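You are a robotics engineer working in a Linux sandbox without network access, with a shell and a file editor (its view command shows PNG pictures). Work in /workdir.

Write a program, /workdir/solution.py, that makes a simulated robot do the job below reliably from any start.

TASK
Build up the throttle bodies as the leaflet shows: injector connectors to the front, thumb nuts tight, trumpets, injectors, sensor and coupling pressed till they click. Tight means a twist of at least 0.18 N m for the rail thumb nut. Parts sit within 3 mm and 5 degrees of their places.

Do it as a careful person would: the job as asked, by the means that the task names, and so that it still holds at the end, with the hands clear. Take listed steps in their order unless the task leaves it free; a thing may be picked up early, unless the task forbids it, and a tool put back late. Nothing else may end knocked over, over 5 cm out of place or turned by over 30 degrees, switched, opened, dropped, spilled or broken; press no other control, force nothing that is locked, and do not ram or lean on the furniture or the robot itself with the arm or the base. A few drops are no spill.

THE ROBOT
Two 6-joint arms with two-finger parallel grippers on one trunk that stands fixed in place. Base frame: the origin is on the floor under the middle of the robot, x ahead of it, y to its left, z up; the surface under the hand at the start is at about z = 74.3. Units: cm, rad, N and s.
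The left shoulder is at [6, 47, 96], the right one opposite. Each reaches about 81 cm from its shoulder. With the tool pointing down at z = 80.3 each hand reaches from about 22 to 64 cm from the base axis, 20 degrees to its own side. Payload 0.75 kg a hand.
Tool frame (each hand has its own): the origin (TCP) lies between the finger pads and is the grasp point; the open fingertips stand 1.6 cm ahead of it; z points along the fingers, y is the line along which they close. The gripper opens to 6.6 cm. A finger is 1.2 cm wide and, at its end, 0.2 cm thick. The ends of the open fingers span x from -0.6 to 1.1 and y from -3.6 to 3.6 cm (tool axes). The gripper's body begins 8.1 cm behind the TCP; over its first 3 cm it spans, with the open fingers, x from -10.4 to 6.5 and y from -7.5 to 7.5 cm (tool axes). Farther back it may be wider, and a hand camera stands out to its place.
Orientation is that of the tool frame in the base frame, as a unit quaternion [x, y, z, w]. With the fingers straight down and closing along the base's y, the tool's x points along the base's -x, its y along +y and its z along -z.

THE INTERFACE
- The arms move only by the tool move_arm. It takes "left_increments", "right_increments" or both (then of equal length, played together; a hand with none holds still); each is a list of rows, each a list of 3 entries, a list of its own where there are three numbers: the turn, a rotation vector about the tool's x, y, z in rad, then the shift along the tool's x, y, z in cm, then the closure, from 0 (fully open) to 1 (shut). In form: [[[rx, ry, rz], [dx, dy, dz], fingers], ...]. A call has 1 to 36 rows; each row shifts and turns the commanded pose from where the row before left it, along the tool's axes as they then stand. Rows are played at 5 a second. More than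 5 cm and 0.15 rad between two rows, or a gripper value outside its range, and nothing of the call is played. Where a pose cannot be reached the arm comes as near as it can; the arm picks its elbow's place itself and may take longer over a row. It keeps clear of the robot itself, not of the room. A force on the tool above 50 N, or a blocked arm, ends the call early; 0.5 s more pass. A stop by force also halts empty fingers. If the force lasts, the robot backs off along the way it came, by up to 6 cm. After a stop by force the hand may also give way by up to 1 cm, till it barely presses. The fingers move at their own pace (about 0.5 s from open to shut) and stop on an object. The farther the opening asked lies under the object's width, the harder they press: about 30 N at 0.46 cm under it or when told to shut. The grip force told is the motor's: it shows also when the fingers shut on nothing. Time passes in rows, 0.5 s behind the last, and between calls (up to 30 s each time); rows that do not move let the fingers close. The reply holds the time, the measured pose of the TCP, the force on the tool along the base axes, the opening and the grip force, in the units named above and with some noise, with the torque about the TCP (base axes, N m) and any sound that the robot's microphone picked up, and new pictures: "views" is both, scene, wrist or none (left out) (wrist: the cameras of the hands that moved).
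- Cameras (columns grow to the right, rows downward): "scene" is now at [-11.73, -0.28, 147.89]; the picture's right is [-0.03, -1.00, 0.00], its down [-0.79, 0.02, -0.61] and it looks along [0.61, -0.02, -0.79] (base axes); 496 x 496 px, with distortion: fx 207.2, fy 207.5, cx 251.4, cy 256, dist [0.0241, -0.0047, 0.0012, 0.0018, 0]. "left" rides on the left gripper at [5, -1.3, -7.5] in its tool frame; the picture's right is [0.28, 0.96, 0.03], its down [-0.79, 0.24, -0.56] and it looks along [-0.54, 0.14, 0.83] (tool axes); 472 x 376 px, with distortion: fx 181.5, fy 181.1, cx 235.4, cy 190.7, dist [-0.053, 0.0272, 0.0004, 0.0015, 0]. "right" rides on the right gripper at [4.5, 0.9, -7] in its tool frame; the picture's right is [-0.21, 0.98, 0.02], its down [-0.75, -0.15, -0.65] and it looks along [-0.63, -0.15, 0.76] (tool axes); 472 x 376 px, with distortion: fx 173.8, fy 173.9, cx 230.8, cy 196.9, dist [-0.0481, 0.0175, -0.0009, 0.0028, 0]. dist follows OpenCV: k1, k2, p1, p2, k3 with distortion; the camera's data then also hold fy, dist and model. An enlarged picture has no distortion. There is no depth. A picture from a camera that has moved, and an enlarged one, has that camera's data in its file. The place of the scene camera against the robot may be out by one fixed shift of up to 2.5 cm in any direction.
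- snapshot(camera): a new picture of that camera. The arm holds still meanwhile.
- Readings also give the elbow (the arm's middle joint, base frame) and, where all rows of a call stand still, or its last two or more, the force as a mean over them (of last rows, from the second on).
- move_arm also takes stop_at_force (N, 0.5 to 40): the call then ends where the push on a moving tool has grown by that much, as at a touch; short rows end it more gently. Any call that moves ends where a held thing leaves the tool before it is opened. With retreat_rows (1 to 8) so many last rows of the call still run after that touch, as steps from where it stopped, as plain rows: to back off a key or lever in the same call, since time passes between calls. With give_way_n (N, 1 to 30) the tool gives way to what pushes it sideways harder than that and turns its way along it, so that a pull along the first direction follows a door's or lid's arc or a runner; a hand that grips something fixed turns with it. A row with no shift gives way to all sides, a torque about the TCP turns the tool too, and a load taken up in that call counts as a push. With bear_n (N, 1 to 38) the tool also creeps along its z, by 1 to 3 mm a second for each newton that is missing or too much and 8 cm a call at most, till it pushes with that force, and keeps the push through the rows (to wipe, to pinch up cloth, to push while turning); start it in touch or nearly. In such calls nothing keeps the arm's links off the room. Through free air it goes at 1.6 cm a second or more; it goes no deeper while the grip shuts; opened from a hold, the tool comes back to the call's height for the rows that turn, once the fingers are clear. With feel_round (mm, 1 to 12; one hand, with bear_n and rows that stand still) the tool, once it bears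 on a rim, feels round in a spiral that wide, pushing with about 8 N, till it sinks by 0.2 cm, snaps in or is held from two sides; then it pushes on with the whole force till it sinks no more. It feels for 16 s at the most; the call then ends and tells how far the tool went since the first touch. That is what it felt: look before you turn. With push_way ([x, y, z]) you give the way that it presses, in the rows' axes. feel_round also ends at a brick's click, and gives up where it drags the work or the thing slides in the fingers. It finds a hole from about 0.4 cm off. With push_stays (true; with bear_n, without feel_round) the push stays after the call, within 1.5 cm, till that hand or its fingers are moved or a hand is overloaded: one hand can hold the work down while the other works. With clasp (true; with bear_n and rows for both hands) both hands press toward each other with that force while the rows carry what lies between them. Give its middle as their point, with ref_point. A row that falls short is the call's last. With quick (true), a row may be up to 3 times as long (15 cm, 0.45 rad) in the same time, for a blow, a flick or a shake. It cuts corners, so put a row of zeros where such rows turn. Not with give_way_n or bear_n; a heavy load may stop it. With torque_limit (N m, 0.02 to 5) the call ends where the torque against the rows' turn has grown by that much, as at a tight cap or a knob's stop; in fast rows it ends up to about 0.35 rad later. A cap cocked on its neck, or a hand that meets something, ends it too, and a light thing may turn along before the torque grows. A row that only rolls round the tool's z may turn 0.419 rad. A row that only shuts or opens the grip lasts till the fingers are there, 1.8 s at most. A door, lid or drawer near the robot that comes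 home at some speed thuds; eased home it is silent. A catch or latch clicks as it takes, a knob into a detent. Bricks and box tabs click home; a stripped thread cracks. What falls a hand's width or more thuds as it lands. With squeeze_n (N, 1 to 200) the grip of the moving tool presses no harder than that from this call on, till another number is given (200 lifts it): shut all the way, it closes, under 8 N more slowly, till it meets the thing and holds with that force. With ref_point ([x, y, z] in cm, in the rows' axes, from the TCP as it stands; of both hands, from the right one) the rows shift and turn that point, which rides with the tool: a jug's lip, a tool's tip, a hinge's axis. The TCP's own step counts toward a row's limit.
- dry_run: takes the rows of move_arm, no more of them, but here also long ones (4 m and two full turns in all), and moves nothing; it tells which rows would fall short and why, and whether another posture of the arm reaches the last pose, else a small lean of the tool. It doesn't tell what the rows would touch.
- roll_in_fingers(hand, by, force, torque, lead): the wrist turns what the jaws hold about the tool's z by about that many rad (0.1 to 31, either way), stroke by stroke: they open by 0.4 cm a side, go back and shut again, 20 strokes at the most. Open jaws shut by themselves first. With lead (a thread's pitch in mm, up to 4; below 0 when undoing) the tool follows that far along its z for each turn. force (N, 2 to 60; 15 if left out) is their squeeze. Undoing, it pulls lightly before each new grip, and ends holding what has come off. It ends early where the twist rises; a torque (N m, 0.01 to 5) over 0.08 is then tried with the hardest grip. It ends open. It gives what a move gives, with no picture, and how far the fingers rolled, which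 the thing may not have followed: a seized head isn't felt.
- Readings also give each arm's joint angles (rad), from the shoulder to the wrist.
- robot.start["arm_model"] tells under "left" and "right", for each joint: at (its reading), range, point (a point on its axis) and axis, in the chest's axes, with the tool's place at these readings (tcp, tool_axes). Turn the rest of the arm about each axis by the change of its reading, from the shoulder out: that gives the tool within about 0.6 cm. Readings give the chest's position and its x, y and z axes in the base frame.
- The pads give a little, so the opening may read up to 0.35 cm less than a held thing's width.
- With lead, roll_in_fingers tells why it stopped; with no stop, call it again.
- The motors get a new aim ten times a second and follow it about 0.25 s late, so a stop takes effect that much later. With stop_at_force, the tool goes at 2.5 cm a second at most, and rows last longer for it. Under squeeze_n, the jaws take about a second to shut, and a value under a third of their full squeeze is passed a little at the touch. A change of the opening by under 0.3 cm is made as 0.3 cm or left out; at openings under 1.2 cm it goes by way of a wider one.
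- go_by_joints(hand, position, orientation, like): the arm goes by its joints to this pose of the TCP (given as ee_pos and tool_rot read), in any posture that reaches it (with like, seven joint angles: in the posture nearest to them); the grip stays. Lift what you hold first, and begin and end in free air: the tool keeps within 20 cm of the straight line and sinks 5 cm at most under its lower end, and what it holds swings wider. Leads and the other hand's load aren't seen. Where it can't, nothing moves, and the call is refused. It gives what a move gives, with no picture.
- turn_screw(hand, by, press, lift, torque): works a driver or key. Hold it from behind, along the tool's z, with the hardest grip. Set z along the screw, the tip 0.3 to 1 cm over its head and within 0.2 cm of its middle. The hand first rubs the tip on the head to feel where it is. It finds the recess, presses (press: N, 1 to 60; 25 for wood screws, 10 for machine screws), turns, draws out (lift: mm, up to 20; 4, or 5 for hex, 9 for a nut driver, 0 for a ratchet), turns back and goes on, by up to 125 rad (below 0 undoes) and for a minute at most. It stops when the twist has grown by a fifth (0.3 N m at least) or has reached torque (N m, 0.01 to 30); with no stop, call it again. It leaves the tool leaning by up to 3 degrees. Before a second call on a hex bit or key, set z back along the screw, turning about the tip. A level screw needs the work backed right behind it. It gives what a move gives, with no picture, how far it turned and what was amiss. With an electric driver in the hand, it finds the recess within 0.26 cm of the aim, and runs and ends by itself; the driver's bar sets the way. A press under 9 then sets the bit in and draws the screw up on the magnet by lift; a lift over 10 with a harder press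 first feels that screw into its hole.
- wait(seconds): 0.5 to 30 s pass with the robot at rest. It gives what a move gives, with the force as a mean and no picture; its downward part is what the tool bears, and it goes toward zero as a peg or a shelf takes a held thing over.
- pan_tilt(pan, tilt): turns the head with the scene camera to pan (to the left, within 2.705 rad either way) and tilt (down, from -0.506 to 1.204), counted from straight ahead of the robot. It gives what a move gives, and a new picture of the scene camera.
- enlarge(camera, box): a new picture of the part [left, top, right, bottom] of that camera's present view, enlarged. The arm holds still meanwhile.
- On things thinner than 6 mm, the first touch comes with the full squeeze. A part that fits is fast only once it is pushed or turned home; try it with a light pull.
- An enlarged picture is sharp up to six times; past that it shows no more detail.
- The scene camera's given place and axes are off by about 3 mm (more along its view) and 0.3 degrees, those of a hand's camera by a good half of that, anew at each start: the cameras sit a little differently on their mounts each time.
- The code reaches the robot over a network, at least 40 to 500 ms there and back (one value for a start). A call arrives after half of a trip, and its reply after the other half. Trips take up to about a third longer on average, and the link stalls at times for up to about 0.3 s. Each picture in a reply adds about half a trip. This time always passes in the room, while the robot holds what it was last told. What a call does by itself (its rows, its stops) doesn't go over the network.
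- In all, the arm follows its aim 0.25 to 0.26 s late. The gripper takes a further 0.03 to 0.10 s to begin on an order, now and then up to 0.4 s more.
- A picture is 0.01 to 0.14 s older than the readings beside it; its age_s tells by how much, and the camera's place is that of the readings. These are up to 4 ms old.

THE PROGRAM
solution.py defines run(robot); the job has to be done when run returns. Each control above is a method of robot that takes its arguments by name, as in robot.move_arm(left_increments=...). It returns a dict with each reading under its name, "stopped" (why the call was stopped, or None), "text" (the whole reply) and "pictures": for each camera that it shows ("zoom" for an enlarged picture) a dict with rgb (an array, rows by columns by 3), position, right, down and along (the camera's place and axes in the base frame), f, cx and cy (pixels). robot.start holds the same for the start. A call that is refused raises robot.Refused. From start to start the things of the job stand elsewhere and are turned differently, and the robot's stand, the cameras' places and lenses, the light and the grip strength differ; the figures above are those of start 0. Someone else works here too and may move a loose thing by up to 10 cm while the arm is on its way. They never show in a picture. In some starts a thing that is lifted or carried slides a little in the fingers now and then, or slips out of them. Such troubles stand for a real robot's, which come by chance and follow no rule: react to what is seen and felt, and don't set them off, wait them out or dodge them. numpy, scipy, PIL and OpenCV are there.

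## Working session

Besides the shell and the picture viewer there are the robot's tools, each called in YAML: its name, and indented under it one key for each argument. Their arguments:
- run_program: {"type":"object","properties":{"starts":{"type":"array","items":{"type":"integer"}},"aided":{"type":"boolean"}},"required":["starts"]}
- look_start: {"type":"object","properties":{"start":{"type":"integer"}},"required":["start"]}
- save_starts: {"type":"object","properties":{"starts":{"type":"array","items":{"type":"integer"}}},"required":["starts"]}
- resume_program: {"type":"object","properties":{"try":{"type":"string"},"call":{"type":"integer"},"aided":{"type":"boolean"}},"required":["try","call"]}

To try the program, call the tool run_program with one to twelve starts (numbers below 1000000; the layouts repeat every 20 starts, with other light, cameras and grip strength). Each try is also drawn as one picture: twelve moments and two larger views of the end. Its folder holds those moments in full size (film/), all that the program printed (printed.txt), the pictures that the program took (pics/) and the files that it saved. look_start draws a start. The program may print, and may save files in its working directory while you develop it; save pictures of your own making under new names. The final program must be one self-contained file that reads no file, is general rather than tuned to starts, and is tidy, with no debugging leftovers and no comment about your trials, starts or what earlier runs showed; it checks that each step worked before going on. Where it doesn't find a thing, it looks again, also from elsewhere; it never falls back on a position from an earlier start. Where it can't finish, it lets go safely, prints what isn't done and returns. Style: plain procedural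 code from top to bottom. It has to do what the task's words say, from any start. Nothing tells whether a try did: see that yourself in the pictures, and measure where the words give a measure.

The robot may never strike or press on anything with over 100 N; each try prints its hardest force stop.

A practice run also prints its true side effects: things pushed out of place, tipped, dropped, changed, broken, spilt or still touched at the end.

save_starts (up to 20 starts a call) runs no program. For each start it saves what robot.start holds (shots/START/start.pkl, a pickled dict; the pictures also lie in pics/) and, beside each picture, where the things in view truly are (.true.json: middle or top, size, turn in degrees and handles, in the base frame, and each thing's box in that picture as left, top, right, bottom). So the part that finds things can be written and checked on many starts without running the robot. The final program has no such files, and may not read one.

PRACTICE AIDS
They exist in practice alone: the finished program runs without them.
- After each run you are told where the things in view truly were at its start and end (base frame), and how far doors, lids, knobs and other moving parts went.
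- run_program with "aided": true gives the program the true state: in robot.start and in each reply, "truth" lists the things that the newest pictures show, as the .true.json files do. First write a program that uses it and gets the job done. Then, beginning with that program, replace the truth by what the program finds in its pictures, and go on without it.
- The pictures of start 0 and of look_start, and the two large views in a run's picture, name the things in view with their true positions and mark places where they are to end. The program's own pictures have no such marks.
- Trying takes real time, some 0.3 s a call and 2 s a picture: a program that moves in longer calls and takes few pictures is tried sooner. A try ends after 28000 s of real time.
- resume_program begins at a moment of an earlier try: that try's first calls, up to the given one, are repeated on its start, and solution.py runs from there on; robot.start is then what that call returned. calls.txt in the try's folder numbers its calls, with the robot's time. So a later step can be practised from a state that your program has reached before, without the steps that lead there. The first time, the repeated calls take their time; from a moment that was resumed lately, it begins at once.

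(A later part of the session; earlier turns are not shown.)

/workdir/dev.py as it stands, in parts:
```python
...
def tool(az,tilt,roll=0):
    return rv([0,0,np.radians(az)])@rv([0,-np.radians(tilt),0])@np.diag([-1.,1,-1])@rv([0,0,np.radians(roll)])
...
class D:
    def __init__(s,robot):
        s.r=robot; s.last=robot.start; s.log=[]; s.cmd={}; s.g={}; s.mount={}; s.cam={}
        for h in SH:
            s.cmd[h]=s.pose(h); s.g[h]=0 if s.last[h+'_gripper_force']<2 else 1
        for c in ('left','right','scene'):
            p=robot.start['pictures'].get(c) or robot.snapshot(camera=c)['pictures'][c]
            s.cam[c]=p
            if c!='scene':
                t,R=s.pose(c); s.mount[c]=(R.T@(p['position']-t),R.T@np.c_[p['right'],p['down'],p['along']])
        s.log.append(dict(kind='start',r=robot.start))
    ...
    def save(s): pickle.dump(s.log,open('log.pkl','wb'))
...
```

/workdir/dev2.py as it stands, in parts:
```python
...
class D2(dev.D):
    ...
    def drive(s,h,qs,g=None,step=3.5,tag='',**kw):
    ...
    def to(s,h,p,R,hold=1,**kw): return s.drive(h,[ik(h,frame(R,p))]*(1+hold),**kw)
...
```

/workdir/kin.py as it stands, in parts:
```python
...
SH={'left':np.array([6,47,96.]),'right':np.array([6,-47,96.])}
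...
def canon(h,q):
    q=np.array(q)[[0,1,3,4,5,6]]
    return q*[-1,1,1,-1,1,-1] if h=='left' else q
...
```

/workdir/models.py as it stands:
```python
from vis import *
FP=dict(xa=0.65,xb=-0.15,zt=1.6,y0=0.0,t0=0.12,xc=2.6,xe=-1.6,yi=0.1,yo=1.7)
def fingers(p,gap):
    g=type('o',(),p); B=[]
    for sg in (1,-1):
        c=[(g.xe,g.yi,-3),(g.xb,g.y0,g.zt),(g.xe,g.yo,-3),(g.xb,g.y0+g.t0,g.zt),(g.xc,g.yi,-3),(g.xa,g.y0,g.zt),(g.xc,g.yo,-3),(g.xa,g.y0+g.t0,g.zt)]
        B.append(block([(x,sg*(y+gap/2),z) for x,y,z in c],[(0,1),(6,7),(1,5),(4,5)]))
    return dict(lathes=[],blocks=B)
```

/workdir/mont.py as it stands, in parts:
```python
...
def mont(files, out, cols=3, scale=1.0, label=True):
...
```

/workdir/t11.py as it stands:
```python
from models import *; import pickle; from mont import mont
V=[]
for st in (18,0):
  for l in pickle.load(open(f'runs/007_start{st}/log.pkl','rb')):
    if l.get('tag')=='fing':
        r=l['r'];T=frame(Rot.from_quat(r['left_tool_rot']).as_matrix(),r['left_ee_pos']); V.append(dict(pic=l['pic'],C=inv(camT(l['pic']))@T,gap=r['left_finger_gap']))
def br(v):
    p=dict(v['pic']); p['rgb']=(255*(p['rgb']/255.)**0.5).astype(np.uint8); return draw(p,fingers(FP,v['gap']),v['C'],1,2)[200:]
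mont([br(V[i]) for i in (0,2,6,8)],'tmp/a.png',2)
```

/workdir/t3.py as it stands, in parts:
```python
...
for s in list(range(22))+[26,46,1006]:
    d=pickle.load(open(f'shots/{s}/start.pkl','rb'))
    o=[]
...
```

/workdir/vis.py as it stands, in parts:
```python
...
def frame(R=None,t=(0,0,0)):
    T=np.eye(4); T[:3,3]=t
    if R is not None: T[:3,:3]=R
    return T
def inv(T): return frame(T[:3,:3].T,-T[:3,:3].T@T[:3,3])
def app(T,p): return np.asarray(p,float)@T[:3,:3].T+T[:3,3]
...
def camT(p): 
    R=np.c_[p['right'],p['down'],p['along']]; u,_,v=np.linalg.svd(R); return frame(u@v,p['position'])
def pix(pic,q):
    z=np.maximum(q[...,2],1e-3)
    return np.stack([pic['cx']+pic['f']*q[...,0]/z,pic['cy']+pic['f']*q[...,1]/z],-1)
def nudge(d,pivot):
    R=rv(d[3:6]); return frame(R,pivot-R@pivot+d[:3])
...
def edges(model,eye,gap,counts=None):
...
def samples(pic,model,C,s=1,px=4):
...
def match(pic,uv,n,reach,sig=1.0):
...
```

View /workdir/tmp/a.png

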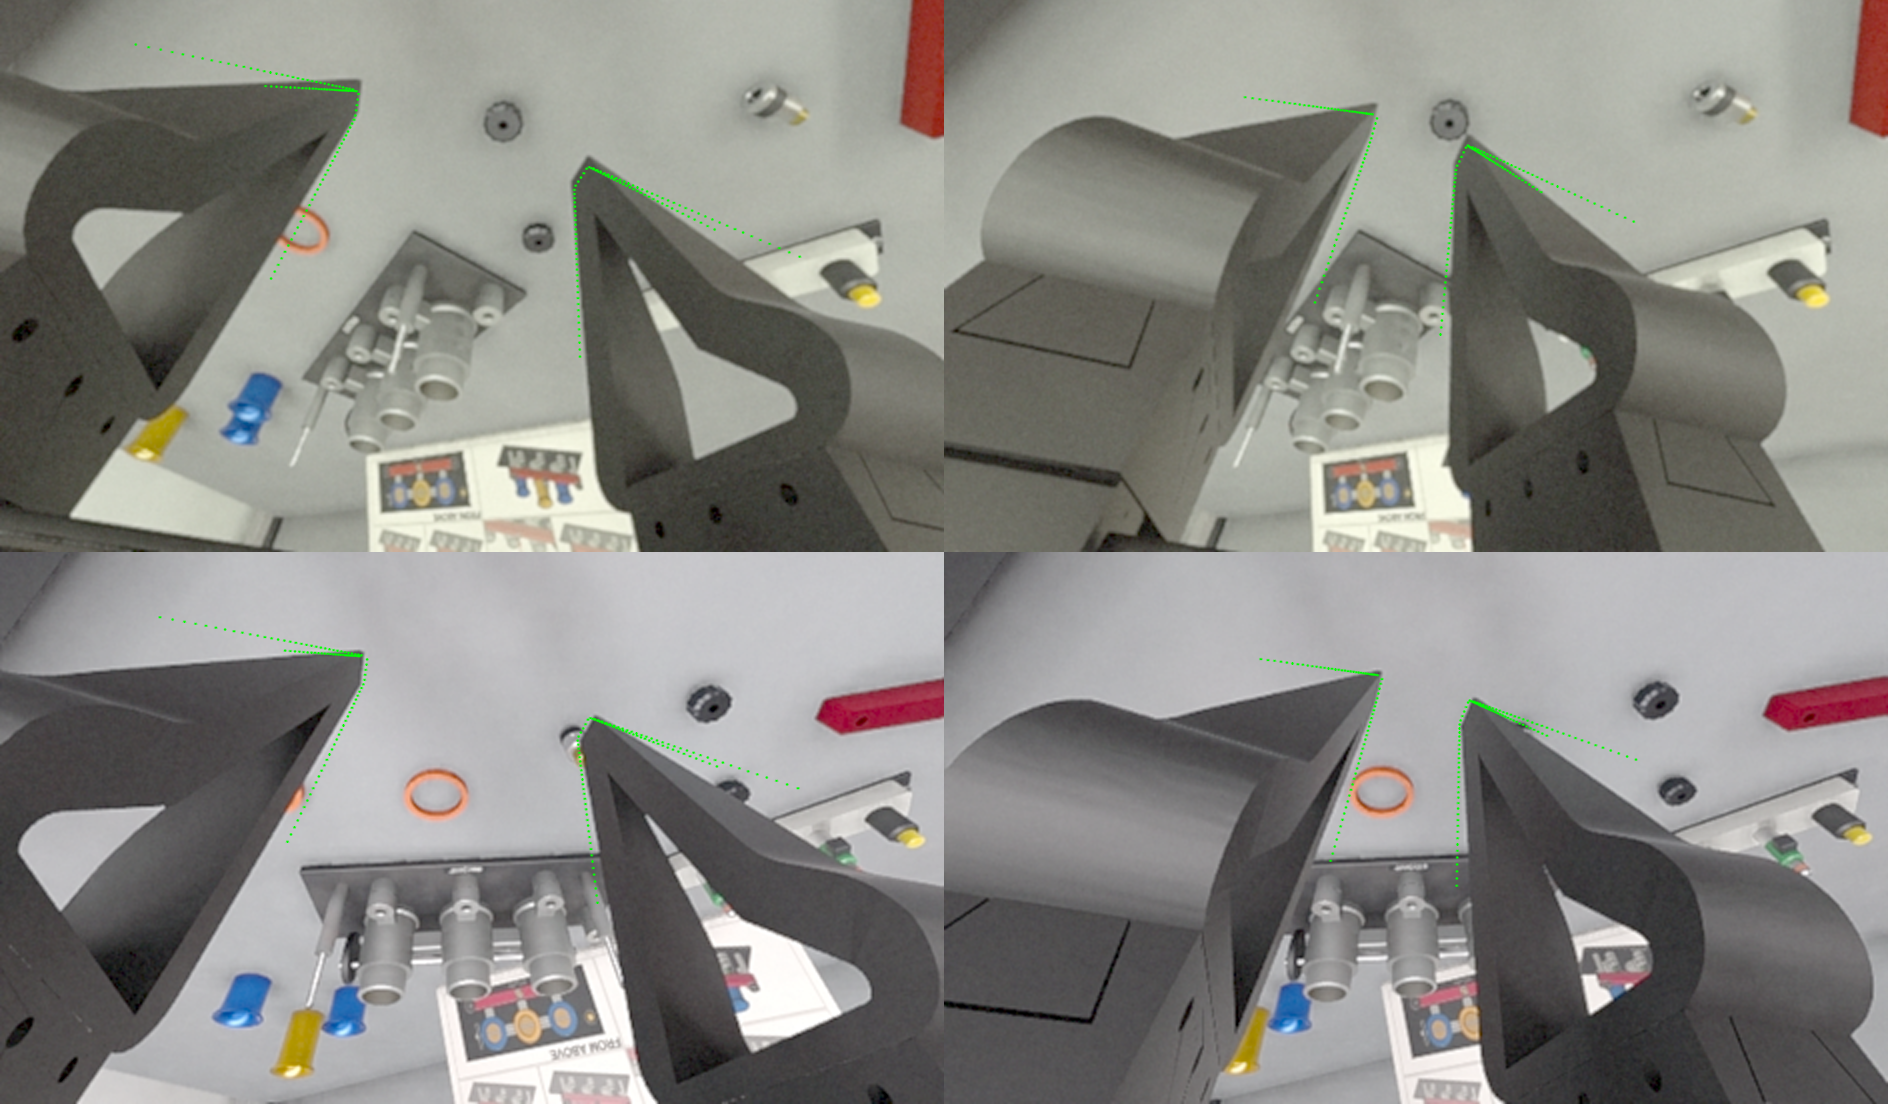

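```bash
cd /workdir; cat > t12.py <<'EOF'
from models import *; import pickle; from mont import mont
from scipy.optimize import least_squares
exec(open('t11.py').read().split('mont([')[0])
obs={0:[((360,79),(359,110),(75,90),(187,392),(205,143)),((589,156),(571,183),(790,293),(597,480),(722,288))],
2:[((1377,103),(1375,127),(1168,137),(1232,432),(1300,185)),((1468,136),(1457,160),(1647,273),(1455,480),(1553,258))],
6:[((363,651),(362,681),(65,677),(170,1000),(195,724)),((594,715),(580,743),(830,868),(626,1040),(750,850))],
8:[((1380,671),(1378,697),(1158,719),(1243,1030),(1305,765)),((1472,698),(1462,724),(1672,848),(1483,1060),(1572,828))]}
keys=['xa','xb','y0','xc','xe','yi','yo']
def res(x):
    p={**FP,**dict(zip(keys,x))}; o=list(x[7:]/0.15*2)
    for k,(i,ob) in enumerate(obs.items()):
        v=V[i]; m=fingers(p,v['gap']); d=x[7:10] if i<6 else x[10:]
        for (c,_,_),pts in zip(m['blocks'],ob):
            u=pix(v['pic'],app(v['C'],c+d)); pts=(np.array(pts)-[944*(k%2),552*(k//2)-200]+.5)/2-.5
            o+=list(u[5]-pts[0])+list(u[1]-pts[1])
            for (a,b),q in zip(((6,7),(0,1),(4,5)),pts[2:]):
                t=u[a]-u[b]; w=q-u[b]; o.append((t[0]*w[1]-t[1]*w[0])/np.linalg.norm(t))
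    return o
r=least_squares(res,[FP[k] for k in keys]+[0]*6); p={**FP,**dict(zip(keys,r.x))}; print(np.round(r.x,2),np.std(r.fun))
G=[V[:6],V[6:]]
for s in list(range(22))+[26,46,1006]:
    d=pickle.load(open(f'shots/{s}/start.pkl','rb'))
    for h in ('left','right'):
        q=d['pictures'][h]; K=np.array([[q['f'],0,q['cx']],[0,q['fy'],q['cy']],[0,0,1]]); K2=K.copy(); K2[1,1]=q['f']
        q['rgb']=cv2.undistort(q['rgb'],K,q['dist'],None,K2)
        G.append([dict(pic=q,C=inv(camT(q))@frame(Rot.from_quat(d[h+'_tool_rot']).as_matrix(),d[h+'_ee_pos']),gap=6.6)])
off=np.zeros((len(G),6)); keys=keys+['zt','t0']
for reach in (6,5,4,3,2,2,2):
    n0=len(keys); A=np.diag(np.r_[np.ones(n0)*3,np.tile([1/.18**2]*3+[1/.003**2]*3,len(G))]); b=-A@np.r_[np.zeros(n0),off.ravel()]
    for gi,g in enumerate(G):
        for v in g:
            C=v['C']@nudge(off[gi],np.zeros(3)); pic=v['pic']; m=fingers(p,v['gap'])
            P,uv,n,(eye,gap,cnt,ok)=samples(pic,m,C,1,3); o,w=match(pic,uv,n,reach); w=w/(1+(o/(0.5*reach))**2)**2
            J=np.stack([((pix(pic,app(C,edges(fingers({**p,k:p[k]+1e-3},v['gap']),eye,gap,cnt)[0][ok]))-uv)*n).sum(1)/1e-3 for k in keys]+[((pix(pic,app(C@nudge(e*1e-4,np.zeros(3)),P))-uv)*n).sum(1)/1e-4 for e in np.eye(6)],1)
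            ix=np.r_[np.arange(n0),n0+6*gi+np.arange(6)]; A[np.ix_(ix,ix)]+=J.T@(J*w[:,None]); b[ix]+=J.T@(w*o)
    d=np.linalg.solve(A,b); p={**p,**{k:p[k]+x for k,x in zip(keys,d)}}; off+=d[n0:].reshape(-1,6)
print({k:round(float(x),3) for k,x in p.items()}, off.mean(0).round(3), off.std(0).round(3), off[:2].round(2))
FP=p
for gi in (0,1):
    for v in G[gi]: v['C']=v['C']@nudge(off[gi],np.zeros(3))
mont([br(V[i])[:400] for i in (0,8)],'tmp/a.png',2)
EOF
python3 t12.py
```

```text
[-2.640e+00 -1.410e+00 -5.300e+00  5.500e-01 -3.146e+01 -1.606e+01
 -4.370e+00 -3.000e-02  7.400e-01  2.300e+00  3.000e-02  6.800e-01
  1.850e+00] 25.31447578651091Traceback (most recent call last):
  File "/workdir/t12.py", line 33, in <module>
    P,uv,n,(eye,gap,cnt,ok)=samples(pic,m,C,1,3); o,w=match(pic,uv,n,reach); w=w/(1+(o/(0.5*reach))**2)**2
                                                      ~~~~~^^^^^^^^^^^^^^^^
  File "/workdir/vis.py", line 88, in match
    o,gn,gt=across(pic,uv,n,reach,sig)
            ~~~~~~^^^^^^^^^^^^^^^^^^^^
  File "/workdir/vis.py", line 84, in across
    a=cv2.remap(gx,X,Y,cv2.INTER_CUBIC); b=cv2.remap(gy,X,Y,cv2.INTER_CUBIC)
cv2.error: OpenCV(4.12.0) /io/opencv/modules/imgproc/src/imgwarp.cpp:1703: error: (-215:Assertion failed) !_map1.empty() in function 'remap'
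```

View /workdir/tmp/a.png

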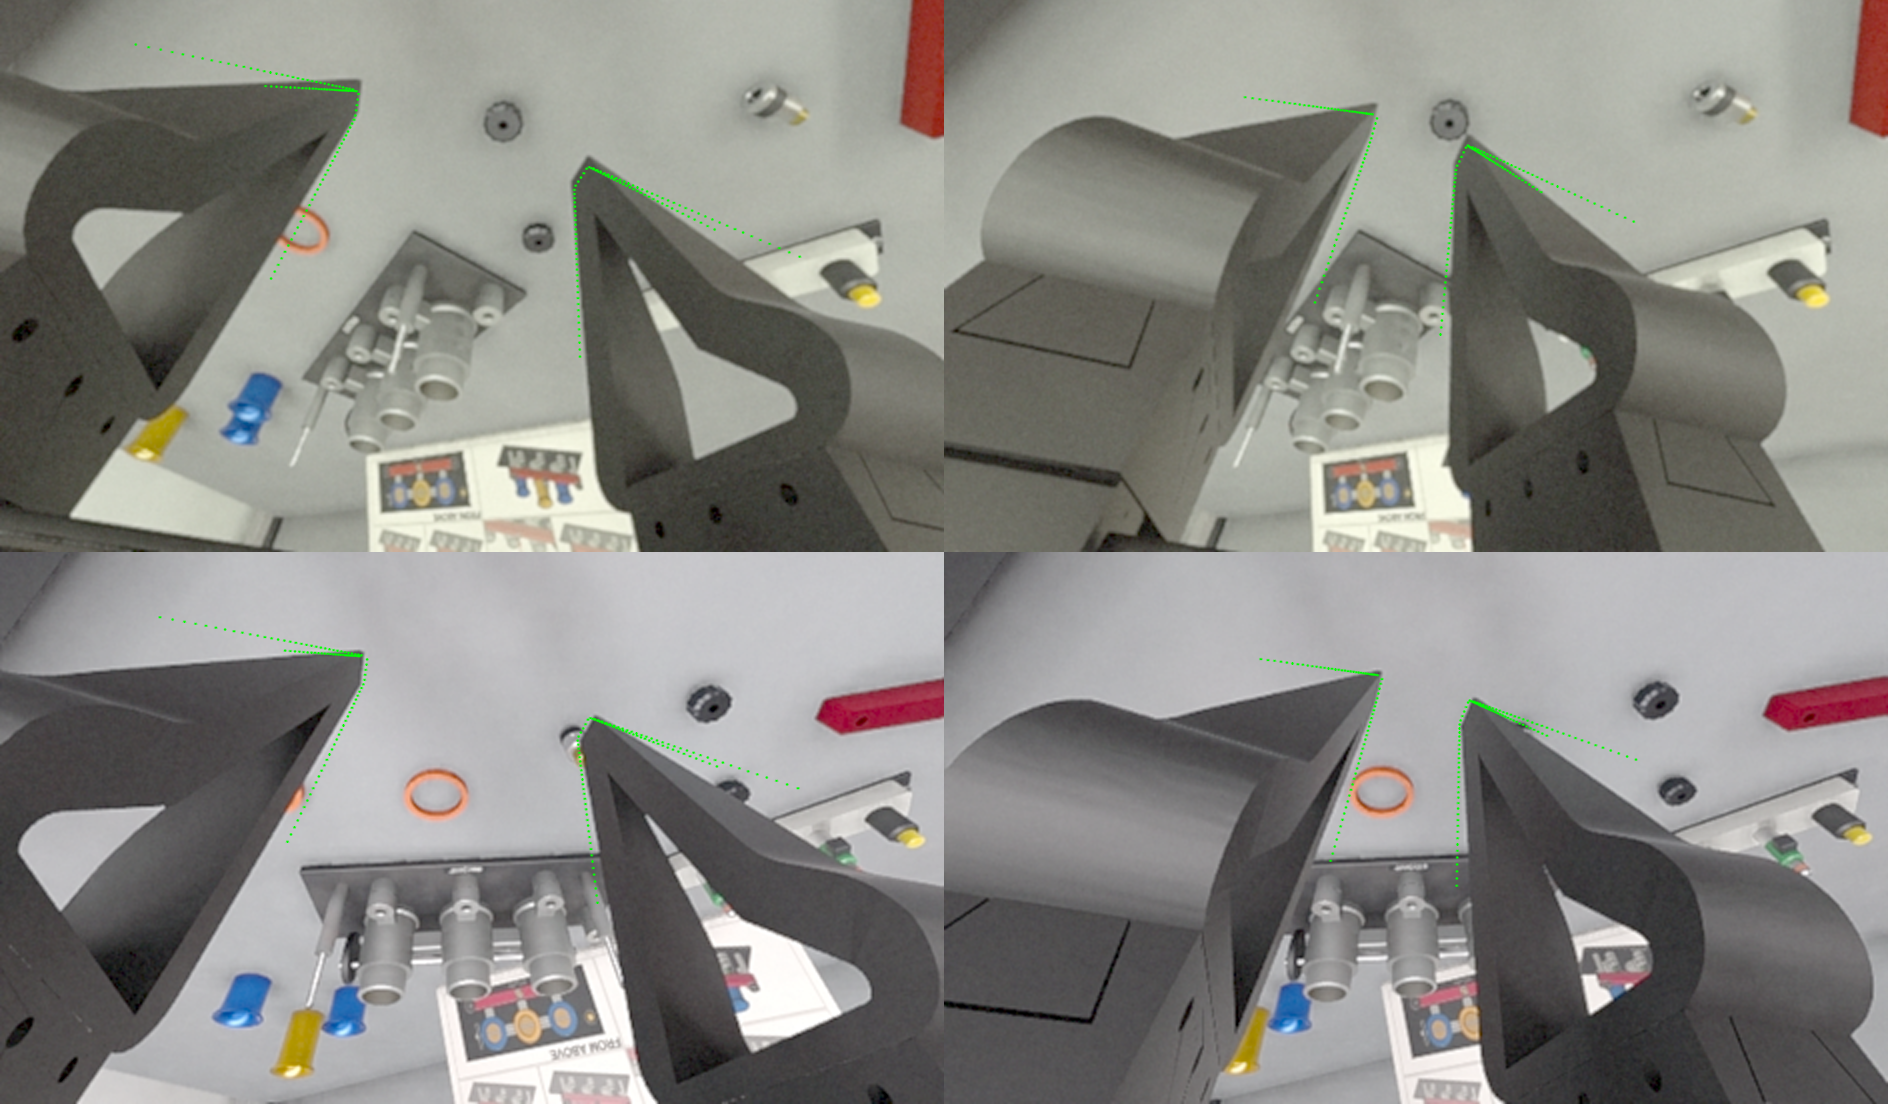

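```bash
cd /workdir; sed -i 's/for sg in (1,-1):/for sg in (-1,1):/' models.py; python3 t12.py
```

```text
[ 0.84 -0.04  0.02  1.67 -1.94  0.56  2.3   0.03  0.02  0.24 -0.03 -0.02
 -0.16] 1.3729879558373548
{'xa': 0.819, 'xb': -0.16, 'zt': 1.616, 'y0': 0.029, 't0': 0.089, 'xc': 1.705, 'xe': -1.832, 'yi': 0.486, 'yo': 2.268} [-0.     0.016  0.     0.001 -0.    -0.001] [0.103 0.103 0.219 0.001 0.001 0.002] [[-0.02 -0.06  0.29  0.    0.   -0.  ]
 [ 0.08 -0.02 -0.29 -0.    0.   -0.  ]]
```

```bash
cd /workdir; sed -i 's/^FP=.*/FP=dict(xa=0.82,xb=-0.16,zt=1.616,y0=0.03,t0=0.09,xc=1.705,xe=-1.83,yi=0.486,yo=2.27)/' models.py; cat > solution.py <<'EOF'
import sys; sys.path.insert(0,'/workdir')
from dev2 import *
np.set_printoptions(suppress=True,precision=2,linewidth=200)
def run(robot):
    d=D2(robot); T=robot.start['truth']; X=[]
    try:
        for h,rr in (('left',58),('right',50)):
            az=-25 if h=='left' else 25; R=tool(az+10,25,20)
            p=SH[h]+[rr*np.cos(np.radians(az)),rr*np.sin(np.radians(az)),9]+20*R[:,2]
            d.to(h,p,R); t0=d.last['t']
            r=robot.go_by_joints(hand=h,position=p.tolist(),orientation=Rot.from_matrix(R).as_quat().tolist(),like=d.last[h+'_joint angles']); d.last=r; print(r['t']-t0,{k:v for k,v in r.items() if k not in d.base})
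            q=d.qc[h].copy(); A=np.array([.012,-.03,.03,.012,-.012,.012]); Y=[]
            A=np.array([.012,.03,.03,.015,.015,.015])
            for a in np.r_[np.linspace(0,1,7),np.linspace(1,-1,13)[1:],np.linspace(-1,1,13)[1:],-1,1,-1,1,1,1]:
                r=d.drive(h,[q+a*A]*2); Y.append((a*A,d.q(h)-q,canon(h,r[h+'_joint angles'])-q))
            X.append(np.array(Y))
        pickle.dump(X,open('X.pkl','wb'))
    finally: d.save()
EOF
cat > t13.py <<'EOF'
import pickle, numpy as np, cv2,sys
im=np.full((4*250,6*250,3),255,np.uint8); A=np.array([.012,.03,.03,.015,.015,.015])*1.3
for i,Y in enumerate([Y for st in (18,0) for Y in pickle.load(open(f'runs/008_start{st}/X.pkl','rb'))]):
    for j in range(6):
        f=lambda x,y:np.c_[250*j+125+120*x/A[j],250*i+125-120*y/A[j]].astype(np.int32)
        cv2.polylines(im,[f(np.array([-A[j],A[j]]),np.array([-A[j],A[j]]))],False,(200,200,200))
        cv2.polylines(im,[f(Y[:31,0,j],Y[:31,1,j])],False,(255,0,0)); cv2.polylines(im,[f(Y[:31,0,j],Y[:31,2,j])],False,(0,0,255))
    e=(Y[:,0]-Y[:,1])*1000
    print('up',e[26:31].mean(0).round(1),'down',e[14:19].mean(0).round(1),'bigup',e[[32,34]].mean(0).round(1),'bigdown',e[[31,33]].mean(0).round(1),'late',e[36].round(1))
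cv2.imwrite('tmp/a.png',im)
EOF
```

```text
(no output)
```

run_program:
  starts: [18,0]
  aided: true

```text
start 18: the program ran to its end; ended at 102 s after 78 calls; force stops 0; side effects: none; picture: runs/008_start18/film.png
truly, at the start (base frame, cm): trumpet seal ring middle [36.2, -4.8, 73.6]; trumpet seal ring middle [31.4, -38.0, 73.6]; trumpet seal ring middle [68.7, -22.9, 73.6]; fuel rail middle [32.9, 37.2, 74.8], turned -180.0 degrees; short intake trumpet middle [59.7, -36.3, 75.2], turned 104.0 degrees; green injector middle [54.9, 27.4, 76.5], turned -84.0 degrees; long intake trumpet middle [56.3, -51.1, 76.3], turned 95.0 degrees; green injector middle [55.4, 22.6, 76.5], turned -84.0 degrees; short intake trumpet middle [54.6, -28.5, 75.2], turned -63.0 degrees; green injector middle [55.9, 17.8, 76.5], turned -84.0 degrees; air pressure sensor middle [55.0, 32.2, 75.9], turned -84.0 degrees; fuel coupling middle [40.7, 29.9, 74.1], turned 44.0 degrees; rail thumb nut middle [34.6, 15.2, 74.0], turned 48.0 degrees; rail thumb nut middle [44.6, 13.6, 74.0], turned 116.0 degrees; throttle body bank middle [52.6, -5.7, 78.4], turned -61.0 degrees
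truly, at the end (base frame, cm): trumpet seal ring middle [36.2, -4.8, 73.6]; trumpet seal ring middle [31.4, -38.0, 73.6]; trumpet seal ring middle [68.7, -22.9, 73.6]; fuel rail middle [32.9, 37.2, 74.8], turned -180.0 degrees; short intake trumpet middle [59.7, -36.3, 75.2], turned 104.0 degrees; green injector middle [54.9, 27.4, 76.5], turned -84.0 degrees; long intake trumpet middle [56.3, -51.1, 76.3], turned 95.0 degrees; green injector middle [55.4, 22.6, 76.5], turned -84.0 degrees; short intake trumpet middle [54.6, -28.5, 75.2], turned -63.0 degrees; green injector middle [55.9, 17.8, 76.5], turned -84.0 degrees; air pressure sensor middle [55.0, 32.2, 75.9], turned -84.0 degrees; fuel coupling middle [40.7, 29.9, 74.1], turned 44.0 degrees; rail thumb nut middle [34.6, 15.2, 74.0], turned 48.0 degrees; rail thumb nut middle [44.6, 13.6, 74.0], turned 116.0 degrees; throttle body bank middle [52.6, -5.7, 78.4], turned -61.0 degrees; throttle body leaflet middle [85.1, -8.5, 85.5], turned -87.0 degrees
1.0 {}
1.1000000000000014 {}

start 0: the program ran to its end; ended at 85 s after 78 calls; force stops 0; side effects: none; picture: runs/008_start0/film.png
truly, at the start (base frame, cm): trumpet seal ring middle [40.7, 5.3, 74.6]; trumpet seal ring middle [24.9, -37.9, 74.6]; trumpet seal ring middle [32.3, -4.1, 74.6]; fuel rail middle [56.9, 43.4, 75.9], turned 64.0 degrees; short intake trumpet middle [62.2, -26.8, 76.3], turned -129.0 degrees; green injector middle [63.2, 29.1, 77.5], turned -96.0 degrees; long intake trumpet middle [63.3, -36.7, 77.3], turned 50.0 degrees; green injector middle [62.7, 24.4, 77.5], turned -96.0 degrees; short intake trumpet middle [51.6, -32.9, 76.3], turned 64.0 degrees; green injector middle [62.2, 19.7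, 77.5], turned -96.0 degrees; air pressure sensor middle [64.2, 33.8, 76.9], turned -96.0 degrees; fuel coupling middle [42.2, 16.5, 76.0], turned 89.0 degrees; rail thumb nut middle [54.9, 24.4, 75.0], turned 119.0 degrees; rail thumb nut middle [45.1, 25.2, 75.0], turned 102.0 degrees; throttle body bank middle [53.4, -1.1, 79.4], turned -125.0 degrees
truly, at the end (base frame, cm): trumpet seal ring middle [40.7, 5.3, 74.6]; trumpet seal ring middle [24.9, -37.9, 74.6]; trumpet seal ring middle [32.3, -4.1, 74.6]; fuel rail middle [56.9, 43.4, 75.9], turned 64.0 degrees; short intake trumpet middle [62.2, -26.8, 76.3], turned -129.0 degrees; green injector middle [63.2, 29.1, 77.5], turned -96.0 degrees; long intake trumpet middle [63.3, -36.7, 77.3], turned 50.0 degrees; green injector middle [62.7, 24.4, 77.5], turned -96.0 degrees; short intake trumpet middle [51.6, -32.9, 76.3], turned 64.0 degrees; green injector middle [62.2, 19.7, 77.5], turned -96.0 degrees; air pressure sensor middle [64.2, 33.8, 76.9], turned -96.0 degrees; fuel coupling middle [42.2, 16.5, 76.0], turned 89.0 degrees; rail thumb nut middle [54.9, 24.4, 75.0], turned 119.0 degrees; rail thumb nut middle [45.1, 25.2, 75.0], turned 102.0 degrees; throttle body bank middle [53.4, -1.1, 79.4], turned -125.0 degrees; throttle body leaflet middle [81.8, 2.0, 87.6], turned -101.0 degrees
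0.7999999999999998 {}
0.8000000000000043 {}
```

```bash
cd /workdir; python3 t13.py
```

```text
up [  2.3 -12.1  -2.2   1.7  -1.2   3.1] down [ -2.3 -52.7  -0.6  -2.2  -6.   -1.2] bigup [  2.    1.  -20.9   1.5  13.9   0.7] bigdown [ -4.2 -46.7 -34.8  -0.8   9.   -1.3] late [  2.4   5.1 -33.6  -1.1  19.1   4. ]
up [ 2.2 -5.  -1.1  2.9  2.  -2.3] down [  1.1 -48.  -12.3  -6.3  -3.6   7. ] bigup [ 2.4 -8.5  3.1  5.8  3.2 -2.2] bigdown [ -1.2 -44.3 -21.8  -1.7   0.2   0.6] late [  1.5 -13.2   9.3   3.9  -0.8  -2.1]
up [  1.4  -8.4 -13.6   2.2   5.2   3.1] down [ -2.7 -53.7  -6.5  -0.3  -4.4  -4.5] bigup [ 0.6 -9.7  1.2  4.5  0.7  1.6] bigdown [ -0.2 -51.1 -16.   -4.2  -0.7  -1.8] late [-1.5 -9.7  4.6  5.5 -1.2 -2.4]
up [ 1.5 -5.1 -3.8  2.6  1.7 -3.2] down [ -1.1 -46.8 -15.4  -1.8  -3.5  -1.3] bigup [ 1.6 -3.9 -1.5  4.9  2.   1.5] bigdown [ -2.6 -47.4 -15.5  -0.1  -5.   -5.4] late [-0.5 -4.9 -0.4  6.1 -0.2  0.6]
```

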